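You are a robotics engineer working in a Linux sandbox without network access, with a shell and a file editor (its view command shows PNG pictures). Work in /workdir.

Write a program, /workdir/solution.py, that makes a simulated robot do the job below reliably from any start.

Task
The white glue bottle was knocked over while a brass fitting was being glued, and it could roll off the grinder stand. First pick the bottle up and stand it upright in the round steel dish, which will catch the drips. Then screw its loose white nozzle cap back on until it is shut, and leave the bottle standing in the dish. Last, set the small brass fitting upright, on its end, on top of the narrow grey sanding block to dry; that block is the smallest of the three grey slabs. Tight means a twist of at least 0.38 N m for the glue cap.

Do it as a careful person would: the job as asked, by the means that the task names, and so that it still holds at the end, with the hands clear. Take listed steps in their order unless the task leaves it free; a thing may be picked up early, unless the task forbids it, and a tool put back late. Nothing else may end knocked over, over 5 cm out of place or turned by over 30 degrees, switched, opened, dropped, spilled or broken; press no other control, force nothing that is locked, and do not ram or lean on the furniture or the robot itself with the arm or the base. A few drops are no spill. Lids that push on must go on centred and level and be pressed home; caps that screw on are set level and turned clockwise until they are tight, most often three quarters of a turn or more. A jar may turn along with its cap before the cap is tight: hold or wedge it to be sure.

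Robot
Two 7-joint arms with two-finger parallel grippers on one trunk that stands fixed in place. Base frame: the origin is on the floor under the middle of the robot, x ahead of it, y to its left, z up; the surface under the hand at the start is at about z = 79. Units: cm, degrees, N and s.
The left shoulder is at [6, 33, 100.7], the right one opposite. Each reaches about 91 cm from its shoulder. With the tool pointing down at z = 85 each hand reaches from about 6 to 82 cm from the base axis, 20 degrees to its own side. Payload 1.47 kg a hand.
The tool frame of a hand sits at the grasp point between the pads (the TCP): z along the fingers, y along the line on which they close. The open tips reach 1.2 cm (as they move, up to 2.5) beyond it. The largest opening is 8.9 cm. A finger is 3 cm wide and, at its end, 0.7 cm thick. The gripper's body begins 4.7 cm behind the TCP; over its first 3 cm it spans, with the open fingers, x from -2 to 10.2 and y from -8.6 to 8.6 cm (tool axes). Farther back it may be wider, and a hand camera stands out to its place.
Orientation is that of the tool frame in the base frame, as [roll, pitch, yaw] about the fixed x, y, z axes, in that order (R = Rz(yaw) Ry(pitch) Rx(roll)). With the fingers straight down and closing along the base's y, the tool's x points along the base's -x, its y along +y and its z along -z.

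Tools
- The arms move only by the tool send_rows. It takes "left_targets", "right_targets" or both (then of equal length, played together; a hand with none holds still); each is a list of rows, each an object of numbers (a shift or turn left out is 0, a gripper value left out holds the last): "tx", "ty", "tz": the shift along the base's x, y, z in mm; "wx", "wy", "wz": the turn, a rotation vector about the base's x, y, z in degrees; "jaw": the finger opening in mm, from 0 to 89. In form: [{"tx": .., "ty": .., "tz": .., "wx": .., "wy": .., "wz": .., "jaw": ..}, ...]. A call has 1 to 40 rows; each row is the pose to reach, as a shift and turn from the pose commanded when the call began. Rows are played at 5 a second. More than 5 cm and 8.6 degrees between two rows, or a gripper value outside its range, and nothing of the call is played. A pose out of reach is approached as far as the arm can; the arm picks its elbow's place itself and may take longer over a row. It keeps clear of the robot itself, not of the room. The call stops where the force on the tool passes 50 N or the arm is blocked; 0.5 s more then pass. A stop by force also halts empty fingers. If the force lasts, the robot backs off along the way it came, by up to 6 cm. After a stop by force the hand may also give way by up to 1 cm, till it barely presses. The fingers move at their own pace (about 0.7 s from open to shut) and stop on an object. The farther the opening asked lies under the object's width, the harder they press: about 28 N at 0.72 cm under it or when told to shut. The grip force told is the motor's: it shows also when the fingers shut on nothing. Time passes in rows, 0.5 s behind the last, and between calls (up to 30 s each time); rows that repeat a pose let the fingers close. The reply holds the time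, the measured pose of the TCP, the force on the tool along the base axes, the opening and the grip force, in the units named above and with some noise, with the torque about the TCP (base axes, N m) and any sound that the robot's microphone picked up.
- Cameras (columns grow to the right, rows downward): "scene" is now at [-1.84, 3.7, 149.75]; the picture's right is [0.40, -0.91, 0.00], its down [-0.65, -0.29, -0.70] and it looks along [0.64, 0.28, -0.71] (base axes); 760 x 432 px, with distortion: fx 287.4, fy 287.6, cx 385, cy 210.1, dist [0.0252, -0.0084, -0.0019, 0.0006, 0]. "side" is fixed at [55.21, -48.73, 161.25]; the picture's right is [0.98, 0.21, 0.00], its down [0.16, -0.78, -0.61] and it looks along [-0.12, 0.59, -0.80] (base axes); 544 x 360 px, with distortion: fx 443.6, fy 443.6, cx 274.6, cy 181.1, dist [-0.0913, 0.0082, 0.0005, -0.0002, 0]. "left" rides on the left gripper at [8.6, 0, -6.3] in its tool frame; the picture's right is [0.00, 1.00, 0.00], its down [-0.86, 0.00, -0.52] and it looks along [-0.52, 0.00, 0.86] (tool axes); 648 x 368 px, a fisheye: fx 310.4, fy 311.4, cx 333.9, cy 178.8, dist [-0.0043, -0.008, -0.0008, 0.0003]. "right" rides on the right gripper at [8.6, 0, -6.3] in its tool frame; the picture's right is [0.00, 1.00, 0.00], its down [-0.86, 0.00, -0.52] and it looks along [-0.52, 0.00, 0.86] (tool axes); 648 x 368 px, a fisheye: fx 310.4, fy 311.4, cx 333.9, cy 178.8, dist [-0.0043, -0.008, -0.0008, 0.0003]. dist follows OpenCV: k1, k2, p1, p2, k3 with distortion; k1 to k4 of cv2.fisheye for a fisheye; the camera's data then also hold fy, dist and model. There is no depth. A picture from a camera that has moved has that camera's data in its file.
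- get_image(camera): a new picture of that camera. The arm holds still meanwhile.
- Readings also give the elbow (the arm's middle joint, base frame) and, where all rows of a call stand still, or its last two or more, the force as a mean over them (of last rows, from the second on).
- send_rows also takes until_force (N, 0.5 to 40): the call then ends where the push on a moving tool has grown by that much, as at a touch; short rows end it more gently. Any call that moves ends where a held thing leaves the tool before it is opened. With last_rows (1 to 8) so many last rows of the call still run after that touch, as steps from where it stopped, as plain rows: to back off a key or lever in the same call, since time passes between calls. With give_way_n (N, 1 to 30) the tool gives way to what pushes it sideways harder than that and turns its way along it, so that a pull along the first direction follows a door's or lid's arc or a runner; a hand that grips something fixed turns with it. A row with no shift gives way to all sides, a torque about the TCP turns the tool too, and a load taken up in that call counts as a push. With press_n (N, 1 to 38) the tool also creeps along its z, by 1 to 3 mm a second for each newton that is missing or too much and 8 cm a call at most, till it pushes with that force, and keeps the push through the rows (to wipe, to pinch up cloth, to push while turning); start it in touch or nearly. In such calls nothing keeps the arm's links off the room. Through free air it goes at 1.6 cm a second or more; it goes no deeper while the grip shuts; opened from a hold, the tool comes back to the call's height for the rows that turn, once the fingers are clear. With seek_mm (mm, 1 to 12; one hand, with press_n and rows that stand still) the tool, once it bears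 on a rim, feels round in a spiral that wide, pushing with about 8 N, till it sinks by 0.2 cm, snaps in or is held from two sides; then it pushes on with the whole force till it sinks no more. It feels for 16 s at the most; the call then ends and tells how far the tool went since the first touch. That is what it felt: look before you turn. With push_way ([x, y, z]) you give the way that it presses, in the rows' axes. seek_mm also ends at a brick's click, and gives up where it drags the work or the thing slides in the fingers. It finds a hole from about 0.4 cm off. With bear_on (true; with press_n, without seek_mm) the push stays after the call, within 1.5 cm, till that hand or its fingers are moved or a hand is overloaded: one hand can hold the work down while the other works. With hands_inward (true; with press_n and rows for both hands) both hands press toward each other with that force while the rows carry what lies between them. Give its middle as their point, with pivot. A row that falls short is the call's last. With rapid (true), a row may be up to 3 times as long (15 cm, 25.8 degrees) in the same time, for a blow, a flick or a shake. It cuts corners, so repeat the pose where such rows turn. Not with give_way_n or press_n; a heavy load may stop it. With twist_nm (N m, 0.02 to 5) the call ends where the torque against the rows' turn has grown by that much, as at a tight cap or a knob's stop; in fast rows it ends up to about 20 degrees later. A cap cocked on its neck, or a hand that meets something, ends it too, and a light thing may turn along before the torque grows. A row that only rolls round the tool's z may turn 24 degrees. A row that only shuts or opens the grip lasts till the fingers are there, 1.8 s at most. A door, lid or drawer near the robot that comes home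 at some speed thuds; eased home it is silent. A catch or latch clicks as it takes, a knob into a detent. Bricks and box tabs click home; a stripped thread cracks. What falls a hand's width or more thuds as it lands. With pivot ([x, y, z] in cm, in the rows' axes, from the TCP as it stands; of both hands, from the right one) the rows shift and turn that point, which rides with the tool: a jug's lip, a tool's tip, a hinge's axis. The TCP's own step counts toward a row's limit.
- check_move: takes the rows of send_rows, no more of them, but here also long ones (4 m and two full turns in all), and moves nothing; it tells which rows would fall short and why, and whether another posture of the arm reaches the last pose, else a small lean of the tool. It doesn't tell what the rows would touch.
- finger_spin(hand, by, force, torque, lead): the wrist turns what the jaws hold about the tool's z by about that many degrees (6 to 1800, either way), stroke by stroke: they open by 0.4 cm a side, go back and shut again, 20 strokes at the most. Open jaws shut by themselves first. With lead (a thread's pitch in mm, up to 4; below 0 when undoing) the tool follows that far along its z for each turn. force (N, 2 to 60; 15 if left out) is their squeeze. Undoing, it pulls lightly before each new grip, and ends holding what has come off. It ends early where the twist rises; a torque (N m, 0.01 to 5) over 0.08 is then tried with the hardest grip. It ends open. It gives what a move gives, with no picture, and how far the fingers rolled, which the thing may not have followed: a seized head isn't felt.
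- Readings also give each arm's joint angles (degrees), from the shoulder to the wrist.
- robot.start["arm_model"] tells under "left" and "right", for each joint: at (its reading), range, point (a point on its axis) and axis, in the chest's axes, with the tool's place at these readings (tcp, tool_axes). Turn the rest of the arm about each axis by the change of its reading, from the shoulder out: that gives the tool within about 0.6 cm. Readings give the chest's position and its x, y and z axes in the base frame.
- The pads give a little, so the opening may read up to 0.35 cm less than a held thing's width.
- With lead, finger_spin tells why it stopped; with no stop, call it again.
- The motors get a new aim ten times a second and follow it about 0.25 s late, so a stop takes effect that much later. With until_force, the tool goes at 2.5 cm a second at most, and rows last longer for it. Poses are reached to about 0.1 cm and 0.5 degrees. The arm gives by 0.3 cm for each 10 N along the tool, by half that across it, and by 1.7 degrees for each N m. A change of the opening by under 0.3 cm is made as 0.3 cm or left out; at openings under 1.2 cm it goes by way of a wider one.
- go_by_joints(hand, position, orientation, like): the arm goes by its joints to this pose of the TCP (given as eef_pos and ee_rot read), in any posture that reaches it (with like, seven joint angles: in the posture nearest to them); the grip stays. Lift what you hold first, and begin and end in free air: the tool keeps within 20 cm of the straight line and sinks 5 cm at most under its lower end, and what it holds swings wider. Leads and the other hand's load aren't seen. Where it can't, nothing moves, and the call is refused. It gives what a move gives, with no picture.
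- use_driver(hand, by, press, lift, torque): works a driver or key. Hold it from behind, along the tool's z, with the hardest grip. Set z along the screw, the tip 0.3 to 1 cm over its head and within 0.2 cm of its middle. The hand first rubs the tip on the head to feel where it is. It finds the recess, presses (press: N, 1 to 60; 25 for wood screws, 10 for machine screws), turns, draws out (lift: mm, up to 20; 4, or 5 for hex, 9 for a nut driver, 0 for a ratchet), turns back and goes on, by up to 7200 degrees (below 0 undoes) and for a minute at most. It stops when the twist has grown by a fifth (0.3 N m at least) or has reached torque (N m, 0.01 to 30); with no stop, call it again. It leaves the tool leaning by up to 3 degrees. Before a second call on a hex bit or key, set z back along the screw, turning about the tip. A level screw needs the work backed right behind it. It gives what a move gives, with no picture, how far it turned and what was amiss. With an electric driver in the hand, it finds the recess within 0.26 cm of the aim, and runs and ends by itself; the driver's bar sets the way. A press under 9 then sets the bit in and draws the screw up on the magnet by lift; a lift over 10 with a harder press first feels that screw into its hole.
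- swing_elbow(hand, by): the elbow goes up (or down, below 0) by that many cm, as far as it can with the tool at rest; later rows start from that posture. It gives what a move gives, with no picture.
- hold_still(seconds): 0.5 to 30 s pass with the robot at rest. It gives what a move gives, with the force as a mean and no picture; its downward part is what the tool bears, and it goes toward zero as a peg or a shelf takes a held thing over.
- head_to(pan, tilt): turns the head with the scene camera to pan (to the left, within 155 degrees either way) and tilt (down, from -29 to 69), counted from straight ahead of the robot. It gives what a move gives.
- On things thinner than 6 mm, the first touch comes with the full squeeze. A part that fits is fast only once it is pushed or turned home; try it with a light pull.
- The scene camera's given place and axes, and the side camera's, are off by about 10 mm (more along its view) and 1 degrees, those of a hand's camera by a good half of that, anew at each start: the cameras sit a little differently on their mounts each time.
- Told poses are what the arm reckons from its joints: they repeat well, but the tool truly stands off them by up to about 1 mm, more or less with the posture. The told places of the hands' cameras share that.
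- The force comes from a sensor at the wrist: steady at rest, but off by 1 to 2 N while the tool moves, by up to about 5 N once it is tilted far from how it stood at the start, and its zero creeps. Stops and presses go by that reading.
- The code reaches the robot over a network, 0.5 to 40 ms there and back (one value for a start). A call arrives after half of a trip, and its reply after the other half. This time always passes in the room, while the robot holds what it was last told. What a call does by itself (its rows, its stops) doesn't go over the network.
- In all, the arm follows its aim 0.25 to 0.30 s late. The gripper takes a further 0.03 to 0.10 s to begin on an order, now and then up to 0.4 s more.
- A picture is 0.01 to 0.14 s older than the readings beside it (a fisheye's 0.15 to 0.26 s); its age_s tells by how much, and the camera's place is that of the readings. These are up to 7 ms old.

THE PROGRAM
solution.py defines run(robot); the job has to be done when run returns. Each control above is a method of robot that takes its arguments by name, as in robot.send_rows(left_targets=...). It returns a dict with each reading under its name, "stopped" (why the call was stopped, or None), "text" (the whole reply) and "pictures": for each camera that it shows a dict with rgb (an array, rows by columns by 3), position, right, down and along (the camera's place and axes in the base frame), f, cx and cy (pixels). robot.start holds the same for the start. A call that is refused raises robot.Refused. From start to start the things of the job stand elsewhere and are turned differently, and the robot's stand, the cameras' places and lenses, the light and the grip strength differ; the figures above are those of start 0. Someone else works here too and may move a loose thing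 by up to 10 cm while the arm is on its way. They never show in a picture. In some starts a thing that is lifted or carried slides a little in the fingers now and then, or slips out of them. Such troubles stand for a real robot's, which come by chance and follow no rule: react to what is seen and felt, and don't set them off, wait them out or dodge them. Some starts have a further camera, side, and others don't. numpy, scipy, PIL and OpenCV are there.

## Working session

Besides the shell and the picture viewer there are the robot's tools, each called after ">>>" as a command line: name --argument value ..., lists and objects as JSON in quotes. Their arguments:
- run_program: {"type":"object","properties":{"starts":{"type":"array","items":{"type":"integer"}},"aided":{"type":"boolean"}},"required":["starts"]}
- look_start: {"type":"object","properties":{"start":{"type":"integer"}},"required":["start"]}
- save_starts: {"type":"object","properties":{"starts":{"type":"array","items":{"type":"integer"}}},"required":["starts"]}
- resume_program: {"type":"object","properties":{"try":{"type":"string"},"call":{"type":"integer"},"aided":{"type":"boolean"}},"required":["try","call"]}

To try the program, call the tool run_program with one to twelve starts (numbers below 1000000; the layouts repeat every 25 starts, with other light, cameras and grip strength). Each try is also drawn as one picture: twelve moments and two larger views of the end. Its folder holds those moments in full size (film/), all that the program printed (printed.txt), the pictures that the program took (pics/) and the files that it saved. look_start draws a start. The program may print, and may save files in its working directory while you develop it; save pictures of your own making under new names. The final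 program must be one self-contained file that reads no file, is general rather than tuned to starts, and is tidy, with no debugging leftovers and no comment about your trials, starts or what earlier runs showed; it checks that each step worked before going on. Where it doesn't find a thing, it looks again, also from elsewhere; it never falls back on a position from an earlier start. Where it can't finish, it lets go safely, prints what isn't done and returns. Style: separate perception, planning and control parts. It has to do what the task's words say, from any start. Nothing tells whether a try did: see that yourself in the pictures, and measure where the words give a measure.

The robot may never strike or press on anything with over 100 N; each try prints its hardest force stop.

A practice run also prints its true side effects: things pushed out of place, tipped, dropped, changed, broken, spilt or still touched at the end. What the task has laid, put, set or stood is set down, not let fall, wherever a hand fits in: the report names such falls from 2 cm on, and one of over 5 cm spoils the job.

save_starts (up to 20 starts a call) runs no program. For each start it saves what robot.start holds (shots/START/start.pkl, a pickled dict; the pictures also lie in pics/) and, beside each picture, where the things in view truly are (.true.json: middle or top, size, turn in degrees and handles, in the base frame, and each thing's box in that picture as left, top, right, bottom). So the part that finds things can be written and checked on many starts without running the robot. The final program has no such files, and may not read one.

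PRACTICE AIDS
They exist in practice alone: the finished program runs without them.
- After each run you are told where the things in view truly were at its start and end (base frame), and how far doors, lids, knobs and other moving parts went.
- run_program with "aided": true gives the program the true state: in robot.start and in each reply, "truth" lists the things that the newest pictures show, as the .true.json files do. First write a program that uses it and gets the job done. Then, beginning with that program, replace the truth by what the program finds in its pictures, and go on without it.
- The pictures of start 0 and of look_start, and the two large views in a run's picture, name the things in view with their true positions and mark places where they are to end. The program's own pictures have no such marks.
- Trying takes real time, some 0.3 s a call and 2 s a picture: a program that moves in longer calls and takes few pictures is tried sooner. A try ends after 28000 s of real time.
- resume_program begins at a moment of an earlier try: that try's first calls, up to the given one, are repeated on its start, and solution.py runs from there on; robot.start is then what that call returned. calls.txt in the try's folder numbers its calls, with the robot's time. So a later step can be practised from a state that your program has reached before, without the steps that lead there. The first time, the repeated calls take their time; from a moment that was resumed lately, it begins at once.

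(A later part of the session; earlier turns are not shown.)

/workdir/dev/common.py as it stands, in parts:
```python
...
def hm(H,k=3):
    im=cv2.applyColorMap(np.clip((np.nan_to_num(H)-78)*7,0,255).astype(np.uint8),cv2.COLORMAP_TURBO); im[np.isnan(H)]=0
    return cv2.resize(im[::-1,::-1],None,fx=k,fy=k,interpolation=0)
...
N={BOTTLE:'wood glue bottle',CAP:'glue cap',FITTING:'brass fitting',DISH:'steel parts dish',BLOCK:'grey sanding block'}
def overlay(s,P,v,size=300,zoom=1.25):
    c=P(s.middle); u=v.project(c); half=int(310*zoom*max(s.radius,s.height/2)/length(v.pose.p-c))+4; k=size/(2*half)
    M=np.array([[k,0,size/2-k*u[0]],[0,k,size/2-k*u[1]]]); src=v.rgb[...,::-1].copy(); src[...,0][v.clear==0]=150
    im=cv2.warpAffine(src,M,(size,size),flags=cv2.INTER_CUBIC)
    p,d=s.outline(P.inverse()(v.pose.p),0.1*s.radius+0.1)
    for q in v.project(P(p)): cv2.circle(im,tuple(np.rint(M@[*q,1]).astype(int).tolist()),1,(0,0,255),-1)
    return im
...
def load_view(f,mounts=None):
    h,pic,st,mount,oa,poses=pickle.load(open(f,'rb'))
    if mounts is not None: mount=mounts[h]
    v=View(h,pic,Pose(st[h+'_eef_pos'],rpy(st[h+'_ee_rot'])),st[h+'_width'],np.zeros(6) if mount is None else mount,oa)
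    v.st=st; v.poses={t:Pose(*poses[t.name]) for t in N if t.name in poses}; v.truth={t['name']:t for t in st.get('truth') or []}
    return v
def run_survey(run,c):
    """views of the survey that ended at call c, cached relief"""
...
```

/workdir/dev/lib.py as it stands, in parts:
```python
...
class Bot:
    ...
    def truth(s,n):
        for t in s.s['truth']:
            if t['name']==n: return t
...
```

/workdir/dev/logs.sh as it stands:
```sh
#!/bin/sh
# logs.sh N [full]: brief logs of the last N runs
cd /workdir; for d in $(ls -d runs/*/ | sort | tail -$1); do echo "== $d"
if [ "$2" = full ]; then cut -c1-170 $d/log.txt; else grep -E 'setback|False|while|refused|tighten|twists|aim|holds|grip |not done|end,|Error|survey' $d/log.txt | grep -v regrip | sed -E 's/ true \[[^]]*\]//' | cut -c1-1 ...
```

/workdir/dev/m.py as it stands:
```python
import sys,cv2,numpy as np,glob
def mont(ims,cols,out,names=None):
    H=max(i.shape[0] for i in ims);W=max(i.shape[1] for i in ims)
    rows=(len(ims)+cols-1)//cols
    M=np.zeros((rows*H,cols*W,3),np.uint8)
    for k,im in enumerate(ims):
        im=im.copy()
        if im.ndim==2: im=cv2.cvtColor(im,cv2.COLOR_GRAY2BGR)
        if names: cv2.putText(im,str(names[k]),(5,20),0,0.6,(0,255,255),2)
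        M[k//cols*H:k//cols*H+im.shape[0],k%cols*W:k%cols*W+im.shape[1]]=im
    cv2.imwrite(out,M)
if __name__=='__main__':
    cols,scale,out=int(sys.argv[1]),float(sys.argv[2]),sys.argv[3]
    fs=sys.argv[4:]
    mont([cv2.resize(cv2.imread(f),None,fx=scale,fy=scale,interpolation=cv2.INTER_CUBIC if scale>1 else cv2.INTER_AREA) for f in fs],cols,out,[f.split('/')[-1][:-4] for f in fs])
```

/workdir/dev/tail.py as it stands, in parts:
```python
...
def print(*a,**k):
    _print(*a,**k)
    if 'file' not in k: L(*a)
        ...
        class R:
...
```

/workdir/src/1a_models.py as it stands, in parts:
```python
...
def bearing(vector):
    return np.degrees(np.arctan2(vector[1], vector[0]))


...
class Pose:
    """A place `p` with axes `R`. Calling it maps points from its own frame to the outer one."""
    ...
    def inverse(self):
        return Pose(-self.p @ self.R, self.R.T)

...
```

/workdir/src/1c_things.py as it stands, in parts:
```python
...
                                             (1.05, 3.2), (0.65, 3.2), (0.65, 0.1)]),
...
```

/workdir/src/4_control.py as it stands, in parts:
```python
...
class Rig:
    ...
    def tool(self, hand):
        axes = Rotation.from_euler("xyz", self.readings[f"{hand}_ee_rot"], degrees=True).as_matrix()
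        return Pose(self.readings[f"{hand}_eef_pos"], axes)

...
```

>>> run_program --starts '[19,24,8,9]' --aided true

```text
start 19: the program ran to its end; ended at 505 s after 335 calls; force stops 0; side effects: brass nipple tipped; brass nipple was dropped, not set down; picture: runs/016_start19/film.png
truly, at the start (base frame, cm): wood glue bottle middle [39.3, 5.1, 82.6], turned -90.0 degrees; steel parts dish middle [39.5, -28.7, 81.1], turned 72.0 degrees; brass fitting middle [50.0, 1.0, 80.6], turned -90.0 degrees; grey sanding block middle [73.1, -3.4, 84.0], turned -145.0 degrees; eye shield middle [62.0, -23.4, 106.1], turned to 0.0 degrees (shut 100.0, open 0.0); tool rest middle [53.6, -23.5, 88.0], slid to 0.0 (shut 0.0, open 2.2); tool rest clamp knob middle [52.7, -27.1, 87.1], turned to 180.0 degrees (shut 0.0, open 180.0); fittings box middle [60.2, 11.6, 89.0], turned -57.0 degrees; belt roller middle [37.9, -45.3, 87.9], turned to 0.0 degrees (shut 0.0, open 360.0); grinding wheel middle [64.2, -23.7, 89.7], turned to 0.0 degrees (shut 0.0, open 360.0); glue cap middle [40.0, -15.0, 81.1], turned -90.0 degrees; grinder switch middle [55.7, -34.5, 82.1], turned to -14.0 degrees (shut -14.0, open 14.0); clear fittings pack middle [66.1, 11.1, 86.8], turned -57.0 degrees; concrete paver middle [57.4, 28.7, 81.5], turned -57.0 degrees; grey lapping stone middle [63.5, 32.7, 85.5], turned -31.0 degrees; wide pine packer middle [73.2, -3.2, 80.5], turned -145.0 degrees
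truly, at the end (base frame, cm): wood glue bottle middle [39.6, -28.7, 88.7], turned 129.0 degrees; steel parts dish middle [39.5, -28.7, 81.1], turned 72.0 degrees; brass fitting middle [41.0, 2.9, 80.2], turned -37.0 degrees; grey sanding block middle [73.1, -3.4, 84.0], turned -145.0 degrees; glue cap middle [39.6, -28.7, 99.2], turned -92.0 degrees; belt roller middle [37.9, -45.3, 87.9], turned to 0.0 degrees (shut 0.0, open 360.0); tool rest clamp knob middle [52.7, -27.1, 87.1], turned to 180.0 degrees (shut 0.0, open 180.0); tool rest middle [53.6, -23.5, 88.0], slid to 0.0 (shut 0.0, open 2.2); rusty steel wedge middle [51.5, 59.0, 90.7], turned -12.0 degrees; eye shield middle [62.0, -23.4, 106.1], turned to 0.0 degrees (shut 100.0, open 0.0); grinder switch middle [55.7, -34.5, 82.1], turned to -14.0 degrees (shut -14.0, open 14.0); quench pot middle [42.0, -65.0, 83.5], turned -90.0 degrees
truly, parts that move: eye shield turns from 100 (shut) to 0 (open) degrees: 0 at the start, 0 to 0 on the way, 0 at the end; tool rest slides from 0 (shut) to 22 (open) mm: 0 at the start, 0 to 0 on the way, 0 at the end; tool rest clamp knob turns from 0 (shut) to 180 (open) degrees: 180 at the start, 180 to 180 on the way, 180 at the end; belt roller turns from 0 (shut) to 360 (open) degrees: 0 at the start, 0 to 0 on the way, 0 at the end; grinding wheel turns from 0 (shut) to 360 (open) degrees: 0 at the start, 0 to 0 on the way, 0 at the end; grinder switch turns from -14 (shut) to 14 (open) degrees: -14 at the start, -14 to -14 on the way, -14 at the end
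done: stand the glue bottle in the dish
cap tightened to 0.55 N m
done: screw the cap on
setback: the brass fitting is not in the left hand
setback: the glue bottle was not found
setback: the glue bottle was not found
not done: stand the glue bottle in the dish; stand the brass fitting on the block

start 24: the program ran to its end; ended at 795 s after 491 calls; force stops 0; side effects: none; picture: runs/016_start24/film.png
truly, at the start (base frame, cm): wood glue bottle middle [39.3, 15.1, 82.6], turned -90.0 degrees; steel parts dish middle [55.0, 0.7, 81.1], turned -178.0 degrees; brass fitting middle [50.0, 11.0, 80.6], turned -90.0 degrees; grey sanding block middle [73.2, 6.6, 84.0], turned -145.0 degrees; eye shield middle [62.0, -13.4, 106.1], turned to 0.0 degrees (shut 100.0, open 0.0); tool rest middle [53.6, -13.5, 88.0], slid to 0.0 (shut 0.0, open 2.2); tool rest clamp knob middle [52.7, -17.1, 87.1], turned to 180.0 degrees (shut 0.0, open 180.0); glue cap middle [40.0, -5.0, 81.1], turned -90.0 degrees; fittings box middle [60.2, 21.6, 89.0], turned -57.0 degrees; belt roller middle [37.9, -35.3, 87.9], turned to 0.0 degrees (shut 0.0, open 360.0); grinding wheel middle [64.2, -13.7, 89.7], turned to 0.0 degrees (shut 0.0, open 360.0); clear fittings pack middle [66.1, 21.1, 86.8], turned -57.0 degrees; grinder switch middle [55.7, -24.5, 82.1], turned to -14.0 degrees (shut -14.0, open 14.0); concrete paver middle [57.4, 38.7, 81.5], turned -57.0 degrees; grey lapping stone middle [63.5, 42.7, 85.5], turned -31.0 degrees
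truly, at the end (base frame, cm): wood glue bottle middle [55.0, 0.6, 88.7], turned 165.0 degrees; steel parts dish middle [55.0, 0.7, 81.1], turned -178.0 degrees; brass fitting middle [50.0, 11.0, 80.6], turned -90.0 degrees; grey sanding block middle [73.2, 6.6, 84.0], turned -145.0 degrees; belt roller middle [37.9, -35.3, 87.9], turned to 0.0 degrees (shut 0.0, open 360.0); quench pot middle [42.0, -55.0, 83.5], turned -90.0 degrees; tool rest clamp knob middle [52.7, -17.1, 87.1], turned to 180.0 degrees (shut 0.0, open 180.0)
truly, parts that move: eye shield turns from 100 (shut) to 0 (open) degrees: 0 at the start, 0 to 0 on the way, 0 at the end; tool rest slides from 0 (shut) to 22 (open) mm: 0 at the start, 0 to 0 on the way, 0 at the end; tool rest clamp knob turns from 0 (shut) to 180 (open) degrees: 180 at the start, 180 to 180 on the way, 180 at the end; belt roller turns from 0 (shut) to 360 (open) degrees: 0 at the start, 0 to 0 on the way, 0 at the end; grinding wheel turns from 0 (shut) to 360 (open) degrees: 0 at the start, 0 to 0 on the way, 0 at the end; grinder switch turns from -14 (shut) to 14 (open) degrees: -14 at the start, -14 to -14 on the way, -14 at the end
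done: stand the glue bottle in the dish
cap tightened to 0.53 N m
done: screw the cap on
setback: the brass fitting could not be gripped
setback: the brass fitting could not be gripped
setback: the brass fitting could not be gripped
not done: stand the brass fitting on the block

start 8: the program ran to its end; ended at 336 s after 209 calls; force stops 0; side effects: none; picture: runs/016_start8/film.png
truly, at the start (base frame, cm): wood glue bottle middle [34.3, 5.1, 82.6], turned -90.0 degrees; steel parts dish middle [44.8, -15.5, 81.1], turned -7.0 degrees; brass fitting middle [45.0, 1.0, 80.6], turned -90.0 degrees; grey sanding block middle [68.1, -3.4, 84.0], turned -145.0 degrees; eye shield middle [57.0, -23.4, 106.1], turned to 0.0 degrees (shut 100.0, open 0.0); tool rest middle [48.6, -23.5, 88.0], slid to 0.0 (shut 0.0, open 2.2); tool rest clamp knob middle [47.7, -27.1, 87.1], turned to 180.0 degrees (shut 0.0, open 180.0); grinding wheel middle [59.2, -23.7, 89.7], turned to 0.0 degrees (shut 0.0, open 360.0); glue cap middle [35.0, -15.0, 81.1], turned -90.0 degrees; fittings box middle [55.2, 11.6, 89.0], turned -57.0 degrees; grinder switch middle [50.7, -34.5, 82.1], turned to -14.0 degrees (shut -14.0, open 14.0); clear fittings pack middle [61.1, 11.1, 86.8], turned -57.0 degrees; concrete paver middle [52.4, 28.7, 81.5], turned -57.0 degrees; belt roller middle [32.9, -45.3, 87.9], turned to 0.0 degrees (shut 0.0, open 360.0); orange rag middle [72.4, -15.2, 83.1], its own corners [[63.6, -10.3, 79.5], [62.3, -19.6, 79.2], [83.5, -23.3, 80.3], [82.2, -2.5, 81.0]], 49% lying open; grey lapping stone middle [58.5, 32.7, 85.5], turned -31.0 degrees
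truly, at the end (base frame, cm): wood glue bottle middle [45.1, -14.9, 88.7], turned 136.0 degrees; steel parts dish middle [44.8, -15.5, 81.1], turned -8.0 degrees; brass fitting middle [67.9, -3.5, 87.6], turned -115.0 degrees; grey sanding block middle [68.2, -3.4, 84.0], turned -145.0 degrees; belt roller middle [32.9, -45.3, 87.9], turned to 0.0 degrees (shut 0.0, open 360.0); glue cap middle [45.1, -14.9, 99.2], turned 116.0 degrees; tool rest clamp knob middle [47.7, -27.1, 87.1], turned to 180.0 degrees (shut 0.0, open 180.0); eye shield middle [57.0, -23.4, 106.1], turned to 0.0 degrees (shut 100.0, open 0.0); tool rest middle [48.6, -23.5, 88.0], slid to 0.0 (shut 0.0, open 2.2); rusty steel wedge middle [46.5, 59.0, 90.7], turned -12.0 degrees; grinder switch middle [50.7, -34.5, 82.1], turned to -14.0 degrees (shut -14.0, open 14.0); quench pot middle [37.0, -65.0, 83.5], turned -90.0 degrees; concrete paver middle [52.4, 28.7, 81.5], turned -57.0 degrees; grey lapping stone middle [58.5, 32.7, 85.5], turned -31.0 degrees; grinding wheel middle [59.2, -23.7, 89.7], turned to 0.0 degrees (shut 0.0, open 360.0)
truly, parts that move: eye shield turns from 100 (shut) to 0 (open) degrees: 0 at the start, 0 to 0 on the way, 0 at the end; tool rest slides from 0 (shut) to 22 (open) mm: 0 at the start, 0 to 0 on the way, 0 at the end; tool rest clamp knob turns from 0 (shut) to 180 (open) degrees: 180 at the start, 180 to 180 on the way, 180 at the end; grinding wheel turns from 0 (shut) to 360 (open) degrees: 0 at the start, 0 to 0 on the way, 0 at the end; grinder switch turns from -14 (shut) to 14 (open) degrees: -14 at the start, -14 to -14 on the way, -14 at the end; belt roller turns from 0 (shut) to 360 (open) degrees: 0 at the start, 0 to 0 on the way, 0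 at the end
done: stand the glue bottle in the dish
cap tightened to 0.51 N m
done: screw the cap on
done: stand the brass fitting on the block

start 9: the program ran to its end; ended at 721 s after 438 calls; force stops 0; side effects: none; picture: runs/016_start9/film.png
truly, at the start (base frame, cm): wood glue bottle middle [34.3, 15.1, 82.6], turned -90.0 degrees; steel parts dish middle [46.4, -4.3, 81.1], turned 87.0 degrees; brass fitting middle [45.0, 11.0, 80.6], turned -90.0 degrees; grey sanding block middle [68.1, 6.7, 84.0], turned -145.0 degrees; eye shield middle [57.0, -13.4, 106.1], turned to 0.0 degrees (shut 100.0, open 0.0); grinding wheel middle [59.2, -13.7, 89.7], turned to 0.0 degrees (shut 0.0, open 360.0); tool rest middle [48.6, -13.5, 88.0], slid to 0.0 (shut 0.0, open 2.2); tool rest clamp knob middle [47.7, -17.1, 87.1], turned to 180.0 degrees (shut 0.0, open 180.0); fittings box middle [55.2, 21.6, 89.0], turned -57.0 degrees; concrete paver middle [52.4, 38.7, 81.5], turned -57.0 degrees; grinder switch middle [50.7, -24.5, 82.1], turned to -14.0 degrees (shut -14.0, open 14.0); grey lapping stone middle [58.5, 42.7, 85.5], turned -31.0 degrees; clear fittings pack middle [61.1, 21.1, 86.8], turned -57.0 degrees; orange rag middle [72.4, -5.2, 83.1], its own corners [[63.6, -0.3, 79.5], [62.3, -9.6, 79.2], [83.5, -13.3, 80.3], [82.2, 7.6, 81.0]], 49% lying open; glue cap middle [35.0, -5.0, 81.1], turned -90.0 degrees; wide pine packer middle [68.2, 6.8, 80.5], turned -145.0 degrees
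truly, at the end (base frame, cm): wood glue bottle middle [45.9, -4.3, 88.7], turned 153.0 degrees; steel parts dish middle [46.4, -4.3, 81.1], turned 87.0 degrees; brass fitting middle [45.0, 11.0, 80.6], turned -90.0 degrees; grey sanding block middle [68.1, 6.7, 84.0], turned -145.0 degrees; belt roller middle [32.9, -35.3, 87.9], turned to 0.0 degrees (shut 0.0, open 360.0); quench pot middle [37.0, -55.0, 83.5], turned -90.0 degrees; tool rest clamp knob middle [47.7, -17.1, 87.1], turned to 180.0 degrees (shut 0.0, open 180.0); eye shield middle [57.0, -13.4, 106.1], turned to 0.0 degrees (shut 100.0, open 0.0); tool rest middle [48.6, -13.5, 88.0], slid to 0.0 (shut 0.0, open 2.2); glue cap middle [45.9, -4.3, 99.2], turned -20.0 degrees; concrete paver middle [52.4, 38.7, 81.5], turned -57.0 degrees; grinder switch middle [50.7, -24.5, 82.1], turned to -14.0 degrees (shut -14.0, open 14.0); fittings box middle [55.2, 21.6, 89.0], turned -57.0 degrees; rusty steel wedge middle [46.5, 69.0, 90.7], turned -12.0 degrees
truly, parts that move: eye shield turns from 100 (shut) to 0 (open) degrees: 0 at the start, 0 to 0 on the way, 0 at the end; grinding wheel turns from 0 (shut) to 360 (open) degrees: 0 at the start, 0 to 0 on the way, 0 at the end; tool rest slides from 0 (shut) to 22 (open) mm: 0 at the start, 0 to 0 on the way, 0 at the end; tool rest clamp knob turns from 0 (shut) to 180 (open) degrees: 180 at the start, 180 to 180 on the way, 180 at the end; grinder switch turns from -14 (shut) to 14 (open) degrees: -14 at the start, -14 to -14 on the way, -14 at the end; belt roller turns from 0 (shut) to 360 (open) degrees: 0 at the start, 0 to 0 on the way, 0 at the end
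done: stand the glue bottle in the dish
setback: there is no clear way to a grip
setback: there is no clear way to a grip
cap tightened to 0.51 N m
done: screw the cap on
setback: the brass fitting could not be gripped
not done: stand the brass fitting on the block
```

```bash
cd /workdir; sed -i 's/tighten|aim/tighten|twists|aim/' dev/logs.sh; dev/logs.sh 4 | grep -v survey
```

```text
== runs/016_start19/
144s c99 grip glue bottle [0.79, 0.79, 0.75] [8.27 0.17 4.55] [-0.93 -0.   -0.36] 7.12 28.2 err [0.13 0.17 0.55] tilt 0.3/1
216s c140 grip glue cap [0.77, 0.76, 0.76] [-0.15  0.08  2.91] [ 0. -0. -1.] 3.55 26.9 err [-0.12  0.09 -0.04] tilt 0.1/0
216s c140 aim [0.74] [ 39.56 -28.7   97.11] [39.6, -28.7, 88.7]
231s c147 holds True 0.05 [1.4, 1.27, -7.8]
262s c167 cap tightened to 0.55 N m
262s c167 twists [0.   0.   0.01 0.   0.29 0.36 0.42 0.49 0.55]
307s c191 setback: the brass fitting is not in the left hand
375s c264 setback: the glue bottle was not found
469s c332 setback: the glue bottle was not found
505s c335 not done: stand the glue bottle in the dish; stand the brass fitting on the block
505s c335 end, real 861
== runs/016_start24/
142s c99 grip glue bottle [0.79, 0.79, 0.78] [8.31 0.07 3.93] [-0.93 -0.01 -0.36] 7.13 27.6 err [-0.15  0.08  0.11] tilt 0.2/0
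216s c144 grip glue cap [0.66, 0.66, 0.66] [0.04 0.14 2.72] [-0.   -0.01 -1.  ] 3.61 27.6 err [ 0.08 -0.16  0.03] tilt 0.9/1
216s c144 aim [0.76] [55.05  0.48 97.07] [55.0, 0.6, 88.7]
232s c151 holds True 0.17 [-2.52, -0.62, -4.95]
262s c170 cap tightened to 0.53 N m
262s c170 twists [-0.01 -0.01  0.   -0.01  0.32  0.39  0.43  0.52]
299s c192 still brass fitting False [0.21] err [-0.03  0.05 -0.02] tilt 0.0/0
318s c202 still brass fitting False [0.22] err [-0.03  0.05 -0.02] tilt 0.0/0
339s c212 still brass fitting False [0.21] err [ 0.01  0.06 -0.02] tilt 0.0/0
361s c222 still brass fitting False [0.21] err [-0.01  0.05 -0.03] tilt 0.0/0
381s c232 still brass fitting False [0.21] err [-0.02  0.05 -0.04] tilt 0.0/0
384s c235 setback: the brass fitting could not be gripped
502s c319 still brass fitting False [0.2] err [-0.05  0.04 -0.01] tilt 0.0/0
525s c329 still brass fitting False [0.24] err [-0.02  0.04 -0.01] tilt 0.0/0
547s c339 still brass fitting False [0.21] err [-0.02  0.06 -0.02] tilt 0.0/0
568s c349 still brass fitting False [0.21] err [-0.03  0.04 -0.03] tilt 0.0/0
587s c359 still brass fitting False [0.23] err [-0.01  0.05 -0.04] tilt 0.0/0
590s c362 setback: the brass fitting could not be gripped
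707s c445 still brass fitting False [0.21] err [-0.02  0.06 -0.01] tilt 0.0/0
727s c455 still brass fitting False [0.23] err [-0.03  0.05 -0.02] tilt 0.0/0
748s c465 still brass fitting False [0.24] err [-0.    0.06 -0.02] tilt 0.0/0
767s c475 still brass fitting False [0.2] err [-0.02  0.05 -0.03] tilt 0.0/0
786s c485 still brass fitting False [0.21] err [-0.01  0.03 -0.03] tilt 0.0/0
790s c488 setback: the brass fitting could not be gripped
795s c491 not done: stand the brass fitting on the block
795s c491 end, real 1207
== runs/016_start8/
144s c98 grip glue bottle [0.75, 0.73, 0.73] [7.89 0.12 3.61] [-0.94 -0.   -0.34] 7.13 21.5 err [0.03 0.17 0.5 ] tilt 1.0/0
219s c142 grip glue cap [0.78, 0.77, 0.76] [0.01 0.14 2.82] [-0.  0. -1.] 3.56 21.3 err [-0.    0.15  0.03] tilt 0.3/0
219s c142 aim [0.54] [ 45.2  -14.75  97.02] [45.2, -14.9, 88.7]
235s c149 holds True -0.12 [1.97, -1.32, -6.27]
266s c169 cap tightened to 0.51 N m
266s c169 twists [0.01 0.   0.02 0.01 0.35 0.42 0.46 0.48 0.52]
315s c197 grip brass fitting [0.67, 0.67, 0.67] [ 0.32 -0.04  3.24] [-0.26 -0.01 -0.97] 2.67 22.1 err [ 0.12  0.02 -0.09] tilt 0.4/0
336s c209 end, real 578
== runs/016_start9/
142s c96 grip glue bottle [0.81, 0.8, 0.8] [8.08 0.15 2.87] [-0.97 -0.   -0.25] 7.12 27.9 err [0.02 0.15 0.54] tilt 0.8/0
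207s c131 travel right [39.5  2.1 93.4] yaw-45 lean69 9s False [   0  -58   -5  134   -5  105 -125] off 89
207s c131 setback: there is no clear way to a grip
360s c229 travel right [39.4  2.  93.4] yaw-45 lean69 8s False [  -1  -58   -5  134   -5  105 -125] off 89
360s c229 setback: there is no clear way to a grip
538s c342 grip glue cap [0.73, 0.73, 0.73] [0.01 0.02 2.78] [ 0. -0. -1.] 3.56 27.7 err [ 0.01 -0.01 -0.02] tilt 0.2/0
538s c342 aim [0.79] [45.91 -4.37 97.09] [45.9, -4.3, 88.7]
554s c349 holds True -0.42 [0.52, 0.9, -7.73]
587s c369 cap tightened to 0.51 N m
587s c369 twists [0.   0.   0.   0.   0.31 0.38 0.42 0.5  0.51]
627s c392 still brass fitting False [0.2] err [-0.03 -0.01 -0.01] tilt 0.0/0
650s c402 still brass fitting False [0.21] err [-0.04  0.   -0.02] tilt 0.0/0
672s c412 still brass fitting False [0.21] err [-0.03 -0.02 -0.04] tilt 0.0/0
694s c422 still brass fitting False [0.21] err [-0.02 -0.02 -0.05] tilt 0.0/0
714s c432 still brass fitting False [0.17] err [ 0.01  0.01 -0.06] tilt 0.0/0
717s c435 setback: the brass fitting could not be gripped
721s c438 not done: stand the brass fitting on the block
721s c438 end, real 1088
```

```bash
cd /workdir; sed -n '/STEP stand_fitting/,$p' runs/016_start19/log.txt | cut -c1-220; grep -A3 'STEP stand_fitting' runs/016_start24/log.txt | head -3| cut -c1-200; cat > /tmp/t7.py <<'EOF'
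exec(open('/workdir/dev/common.py').read())
def tp(v,th):
    t=v.truth[N[th]]; return Pose(np.array(t['centre'])-th.shape.middle)
ims=[]
f19=[f for f in sorted(glob.glob('runs/016_start19/v*.pkl')) if 180<int(f[-7:-4])<192]; print(f19)
for f,th,z in ((f19[-1],FITTING,2),('runs/016_start24/v192.pkl',FITTING,2),('runs/016_start9/v392.pkl',FITTING,2),('runs/016_start8/v197.pkl',FITTING,2)):
    v=load_view(f); ims.append(overlay(th.shape,tp(v,th),v,300,z)); print(v.tool.inverse()(v.truth[N[th]]['centre']),v.truth[N[th]]['yaw'],bearing(-v.tool.R[:,0]))
V,H,T=run_survey('016_start19',264)
cv2.imwrite('/tmp/a.png',np.vstack([np.hstack(ims),np.hstack([cv2.resize(v.rgb[...,::-1],(400,227)) for v in V[10:13]]),np.hstack([cv2.resize(v.rgb[...,::-1],(400,227)) for v in (V[2],V[13],V[19])]),cv2.resize(hm(H)[150:],(1200,490))]))
EOF
python3 /tmp/t7.py
```

```text
272s c175 STEP stand_fitting
293s c182 travel left [49.7  0.3 91.3] yaw60 lean25 4s True [ 35  23  14  98 -31  71 -60] off 1
294s c184 find brass fitting left True [1.18] err [ 0.08  0.01 -0.01] tilt 0.0/0 true [50.0, 1.0, 80.6]
300s c188 still brass fitting True [1.04] err [ 0.08  0.01 -0.01] tilt 0.0/0 true [50.0, 1.0, 80.6]
307s c191 stop stopped (left the held thing left the tool []
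307s c191 setback: the brass fitting is not in the left hand
375s c264 survey 46s lock [72.7 -3.5 83.8] 0 ting [41.   2.8 80.3] 90
375s c264 STEP stand_bottle
375s c264 setback: the glue bottle was not found
469s c332 survey 55s lock [72.7 -3.4 83.8] 0 ting [41.   2.9 80.3] 90
469s c332 STEP stand_bottle
469s c332 setback: the glue bottle was not found
505s c335 not done: stand the glue bottle in the dish; stand the brass fitting on the block
505s c335 end, real 861
271s c178 STEP stand_fitting
292s c186 travel left [49.5 11.  91.2] yaw0 lean15 4s True [  19   -1   10  132  -12   37 -142] off 5
293s c188 find brass fitting left True [1.06] err [-0.03  0.05 -0.02] tilt 0.0/0 true [50.0, 11.0, 80.6]
['runs/016_start19/v184.pkl', 'runs/016_start19/v188.pkl']
[0.01 0.09 1.8 ] -90.0 60.100000000000016
[ 0.02 -0.12  1.54] -90.0 7.01794458851488e-15
[ 0.02 -0.06  1.6 ] -90.0 30.000000000000004
[ 0.01 -0.03  1.57] -114.0 21.19999999999998
```

View /tmp/a.png

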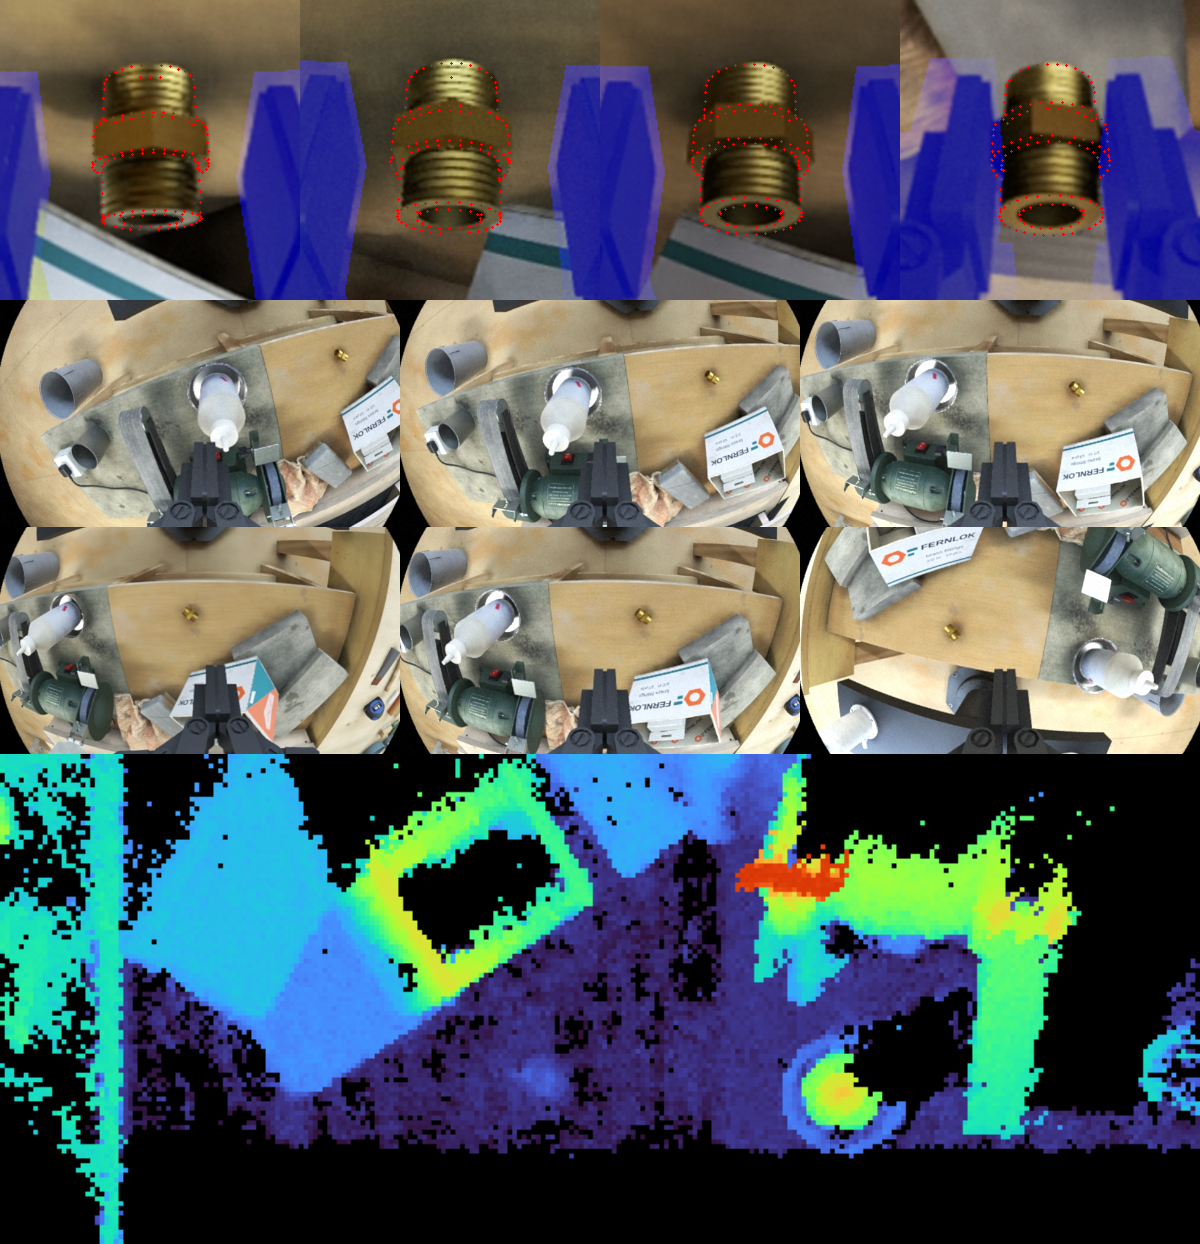

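```bash
cd /workdir && wc -l src/* && cat src/1a_models* src/1b_shapes* src/1c_things*
```

```text
  207 src/1a_models.py
   70 src/1b_shapes.py
   38 src/1c_things.py
  194 src/2a_views.py
  167 src/2b_find.py
  113 src/2c_scene.py
  319 src/3_planning.py
  121 src/4_control.py
  376 src/5_job.py
 1605 total
"""Stand the glue bottle in the dish, screw its cap on, and set the brass fitting on the sanding block.

The file has five parts: models, perception, planning, control, and the job that joins them.
Lengths are in cm, angles in degrees, forces in N, and places in the robot's base frame.
"""
import itertools
from contextlib import suppress
from dataclasses import dataclass, replace
from functools import lru_cache

import cv2
import numpy as np
from scipy import ndimage
from scipy.optimize import least_squares
from scipy.sparse.csgraph import dijkstra
from scipy.spatial.distance import cdist
from scipy.spatial.transform import Rotation

# ======================================================================================
# Models: geometry, the things of the job, and the robot
# ======================================================================================

X, Y, Z = np.eye(3)
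TOOL_DOWN = np.diag([-1.0, 1.0, -1.0])
SIDE = {"left": 1, "right": -1}
OTHER = {"left": "right", "right": "left"}
TABLE_Z = 79.0
FULL_OPENING = 8.9


class Setback(Exception):
    """A step did not work; the job looks again and tries anew."""


class NoWay(Setback):
    """There is no clear way for an arm to where it should go."""


def length(vectors):
    return np.linalg.norm(vectors, axis=-1)


def unit(vectors):
    return vectors / (length(vectors)[..., None] + 1e-12)


def rotation(rotvec):
    return cv2.Rodrigues(np.radians(np.asarray(rotvec, float)))[0]


def rotation_vector(matrix):
    return Rotation.from_matrix(matrix).as_rotvec(degrees=True)


def angle_between(a, b):
    return np.degrees(np.arctan2(length(np.cross(a, b)), a @ b))


def swing(a, b):
    """The smallest rotation vector that takes direction a to direction b."""
    axis = np.cross(a, b)
    return (unit(axis) if length(axis) > 1e-9 else X) * angle_between(a, b)


def wrapped(angle):
    return (angle + 180) % 360 - 180


def heading(yaw):
    return rotation(yaw * Z) @ X


def bearing(vector):
    return np.degrees(np.arctan2(vector[1], vector[0]))


def tool_axes(yaw, lean=0.0):
    """Fingers down, camera on the side opposite to `yaw`; `lean` swings the fingertips toward `yaw`."""
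    return rotation(yaw * Z) @ rotation(-lean * Y) @ TOOL_DOWN


class Pose:
    """A place `p` with axes `R`. Calling it maps points from its own frame to the outer one."""

    def __init__(self, p, R=np.eye(3)):
        self.p = np.array(p, float)
        self.R = R

    def __call__(self, points):
        return self.p + np.asarray(points, float) @ self.R.T

    def __matmul__(self, other):
        return Pose(self(other.p), self.R @ other.R)

    @property
    def axis(self):
        return self.R[:, 2]

    @property
    def tilt(self):
        return angle_between(self.axis, Z)

    def inverse(self):
        return Pose(-self.p @ self.R, self.R.T)

    def shifted(self, shift):
        return Pose(self.p + shift, self.R)

    def backed(self, distance):
        return self.shifted(-distance * self.axis)

    def turned(self, rotvec, about):
        turn = rotation(rotvec)
        return Pose(about + turn @ (self.p - about), turn @ self.R)


def capsule(a, b, radius):
    """A row of spheres (x, y, z, r) from a to b."""
    a, b = np.asarray(a, float), np.asarray(b, float)
    count = int(np.ceil(length(b - a) / radius)) + 1
    return np.c_[np.linspace(a, b, count), np.full(count, radius)]


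def placed(spheres, pose):
    return np.c_[pose(spheres[:, :3]), spheres[:, 3]]


def sphere_distance(points, spheres):
    """How far each point lies outside the nearest of the spheres."""
    return (cdist(points.reshape(-1, 3), spheres[:, :3]) - spheres[:, 3]).min(1).reshape(points.shape[:-1])


def finger_reach(opening):
    """How far the fingertips stand out beyond the TCP."""
    return np.interp(opening, [2.0, 4.0, 6.0, FULL_OPENING], [2.5, 2.35, 2.05, 1.2])


@lru_cache(maxsize=64)
def gripper_spheres(opening):
    """The gripper with its camera as spheres in the tool frame."""
    tip = finger_reach(opening)
    parts = [capsule([0, 0, -10], [0, 0, -16], 4.2), capsule([5, 0, -12], [7.5, 0, -10], 2.2)]
    for side in (-1, 1):
        pad = side * (opening / 2 + 0.5)
        parts += [capsule([x, pad, tip - 0.55], [x, pad + side * 0.2, tip - 4.5], 0.6) for x in (-1, 1)]
        parts += [capsule([0, pad + side * 1.0, tip - 5.5], [0, pad + side * 2.0, tip - 7.5], 1.7),
                  capsule([0, pad + side * 1.5, tip - 8.0], [0, side * 4.0, -10.5], 2.0),
                  [[0, side * 2.0, -9.5, 3.8], [-4.5, side * 1.3, -10.5, 2.9], [9.0, side * 0.8, -7.2, 2.7]]]
    return np.vstack(parts)


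class Arm:
    """Kinematics of one arm, from the model that the robot gives."""

    def __init__(self, start, hand):
        model = start["arm_model"][hand]
        chest = Pose(start["chest position"], np.array(start["chest axes"]).T)
        self.zero = np.array(model["at"])
        self.limits = np.array(model["range"]).T + [[3], [-3]]
        self.points = chest(model["point"])
        self.axes = unit(np.array(model["axis"]) @ chest.R.T)
        self.tool = chest @ Pose(model["tcp"], np.array(model["tool_axes"]).T)

    def forward(self, joints):
        """The tool's pose, with a point on each joint's axis and those axes."""
        R, shift, points, axes = np.eye(3), np.zeros(3), [], []
        for point, axis, change in zip(self.points, self.axes, joints - self.zero):
            points.append(R @ point + shift)
            axes.append(R @ axis)
            R = R @ rotation(axis * change)
            shift = points[-1] - R @ point
        return Pose(shift, R) @ self.tool, np.array(points), np.array(axes)

    def rolled(self, joints, goal):
        """The joints with the last one set so that the tool is spun about its own axis like `goal`."""
        tool, _, axes = self.forward(joints)
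        aligned = rotation(swing(tool.axis, goal.axis)) @ tool.R
        roll = bearing(aligned.T @ goal.R[:, 0]) * np.sign(axes[6] @ tool.axis)
        return np.r_[joints[:6], wrapped(joints[6] + roll)]

    def solve(self, goal, joints, rounds=8, any_roll=False):
        """The joints nearest to the given ones that reach `goal`, or None.
        With `any_roll` the last joint may go round the other way."""
        for _ in range(rounds):
            tool, points, axes = self.forward(joints)
            miss = np.r_[goal.p - tool.p, 20 * cv2.Rodrigues(goal.R @ tool.R.T)[0].ravel()]
            if length(miss) < 0.1:
                return joints
            jacobian = np.vstack([np.cross(axes, tool.p - points).T, 20 * axes.T])
            step = jacobian.T @ np.linalg.solve(jacobian @ jacobian.T + np.eye(6), miss)
            joints = joints + np.degrees(step) * min(1, 0.4 / np.abs(step).max())
            roll = wrapped(joints[6])
            joints = joints.clip(*self.limits)
            if any_roll:
                joints[6] = roll
        return None

    def link_spheres(self, joints):
        """The arm from above the elbow to the flange as spheres."""
        tool, points, axes = self.forward(joints)
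        shoulder, elbow, wrist = points[0], points[3], points[4]
        bend = wrist - axes[4] * ((wrist - elbow) @ axes[4])
        return np.vstack([capsule((shoulder + elbow) / 2, elbow, 7.0), capsule(bend, wrist, 5.5),
                          capsule(wrist - 2.5 * axes[5], wrist + 2.5 * axes[5], 5.0),
                          capsule(tool([0, 0, -25]), tool([0, 0, -18]), 4.6)])


class RoundShape:
    """A solid of revolution about its own z. `profile` lists (radius, height) from the foot up."""

    CELL = 0.05

    def __init__(self, profile):
        profile = np.array(profile, float)
        self.corners = np.vstack([[0, profile[0, 1]], profile, [0, profile[-1, 1]]])
        self.normals = unit(np.diff(self.corners, axis=0))[:, ::-1] * [1, -1]
        self.radius, self.height = profile.max(0)
        self.middle = np.array([0, 0, self.height / 2])
        section = np.zeros(np.rint(profile.max(0) / self.CELL).astype(int)[::-1] + 1, np.uint8)
        cv2.fillPoly(section, [np.rint(self.corners / self.CELL).astype(np.int32)], 1)
        section = np.pad(section, ((1, 1), (0, 1))) > 0
        self.field = self.CELL * (ndimage.distance_transform_edt(~section) - ndimage.distance_transform_edt(section))
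        rings = np.vstack([np.linspace(a, b, int(length(b - a) / 2) + 1, endpoint=False)
                           for a, b in zip(self.corners[1:], self.corners[2:])])
        self.surface = np.array([r * heading(yaw) + h * Z for r, h in rings for yaw in range(0, 360, 30)])

    def distance(self, points):
        """How far points, in the shape's own frame, lie outside it (below 0: inside)."""
        cells = np.stack([points[..., 2] / self.CELL + 1, length(points[..., :2]) / self.CELL], -1)
        nearest = np.rint(cells).astype(int).clip(0, np.array(self.field.shape) - 1)
        return self.field[nearest[..., 0], nearest[..., 1]] + self.CELL * length(cells - nearest)

    def outline(self, eye, spacing):
        """Points of the edges that are seen from `eye`, with the directions of those edges."""
        points, directions = [], []
        for (r, h), below, above in zip(self.corners[1:-1], self.normals, self.normals[1:]):
            angles = np.linspace(0, 2 * np.pi, int(2 * np.pi * r / spacing) + 2)[:-1]
            out = np.c_[np.cos(angles), np.sin(angles), 0 * angles]
            first, second = (n[0] * (out @ eye - r) + n[1] * (eye[2] - h) > 0 for n in (below, above))
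            edge = (first != second) | (first & second & (below @ above < 0.5))
            points.append(r * out[edge] + h * Z)
            directions.append(np.cross(Z, out[edge]))
        for low, high, normal in zip(self.corners, self.corners[1:], self.normals):
            cosine = (normal @ low - normal[1] * eye[2]) / (normal[0] * length(eye[:2]) + 1e-9)
            count = int(round(length(high - low) / spacing))
            if abs(cosine) < 1 and count:
                steps = low + (np.arange(count)[:, None] + 0.5) / count * (high - low)
                for side in (-1, 1):
                    plane = np.array([heading(bearing(eye) + side * np.degrees(np.arccos(cosine))), Z])
                    points.append(steps @ plane)
                    directions.append(np.tile(unit(high - low) @ plane, (count, 1)))
        points, directions = np.vstack(points), np.vstack(directions)
        sight = points + np.geomspace(0.4, self.height + self.radius, 20)[:, None, None] * unit(eye - points)
        seen = self.distance(sight).min(0) > -0.08
        return points[seen], directions[seen]


class SlabShape:
    """A box that lies on its own x-y plane."""

    def __init__(self, size):
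        self.size = np.array(size, float)
        self.radius, self.height = length(self.size[:2]) / 2, self.size[2]
        self.middle = np.array([0, 0, self.height / 2])
        self.surface = self.middle + self.size * list(itertools.product((-0.5, 0.5), repeat=3))

    def distance(self, points):
        beyond = np.abs(points - self.middle) - self.size / 2
        return length(beyond.clip(0)) + np.minimum(beyond.max(-1), 0)

    def outline(self, eye, spacing):
        """Points along the rim of the top face, with the rim's directions."""
        corners = self.size * [[0.5, 0.5, 1], [-0.5, 0.5, 1], [-0.5, -0.5, 1], [0.5, -0.5, 1]]
        sides = [np.linspace(a, b, int(length(b - a) / spacing))[1:-1] for a, b in zip(corners, np.roll(corners, 1, 0))]
        return np.vstack(sides), np.vstack([np.tile(unit(side[-1] - side[0]), (len(side), 1)) for side in sides])


@dataclass(frozen=True)
class Thing:
    name: str
    shape: object
    rests: tuple        # for each way it can lie: its tilt, and the height at which it is best seen
    colour: tuple       # weights of log RGB that make it stand out; None if only its edges do
    contrast: float     # by how much it then stands out at least
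    width: float = 0.0  # between the fingers

    def resting(self, tilt, yaw, spot):
        """Its pose with its middle over `spot` and its lowest point at the height of that spot."""
        R = rotation(yaw * Z) @ rotation(tilt * Y)
        return Pose(spot - (R @ self.shape.middle) * [1, 1, 0] - (self.shape.surface @ R[2]).min() * Z, R)

    def centre(self, pose):
        return pose(self.shape.middle)

    def is_near(self, a, b):
        return length(self.centre(a) - self.centre(b)) < 0.8 and angle_between(a.axis, b.axis) < 1 + 50 / self.shape.height

    def lowest(self, pose):
        return pose(self.shape.surface)[:, 2].min()


WHITE, BRASS, GREY = (0, 0, 1), (-1, 2, -1), (-1, 0, 1)
DISH_FLOOR = 1.4
BOTTLE = Thing("glue bottle", RoundShape([(3.55, 0), (3.62, 13.1), (1.55, 15.95), (1.55, 16.6)]),
               rests=((90, 3.6), (0, 9.0)), colour=WHITE, contrast=0.4, width=7.15)
CAP = Thing("glue cap", RoundShape([(1.8, 0), (1.8, 1.6), (0.55, 1.65), (0.3, 4.2)]),
            rests=((0, 1.5), (90, 1.8)), colour=WHITE, contrast=0.35, width=3.6)
FITTING = Thing("brass fitting", RoundShape([(1.05, 0), (1.05, 1.2), (1.27, 1.2), (1.27, 2.0), (1.05, 2.0),
                                             (1.05, 3.2), (0.65, 3.2), (0.65, 0.1)]),
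                rests=((0, 1.6), (90, 1.25)), colour=BRASS, contrast=0.2, width=2.5)
DISH = Thing("steel dish", RoundShape([(4.2, 0), (6.0, 4.2), (5.7, 4.2), (4.95, DISH_FLOOR)]),
             rests=((0, 4.1),), colour=None, contrast=0.1)
BLOCK = Thing("sanding block", SlabShape((19.7, 8.0, 4.0)), rests=((0, 3.9),), colour=GREY, contrast=0.2)
```

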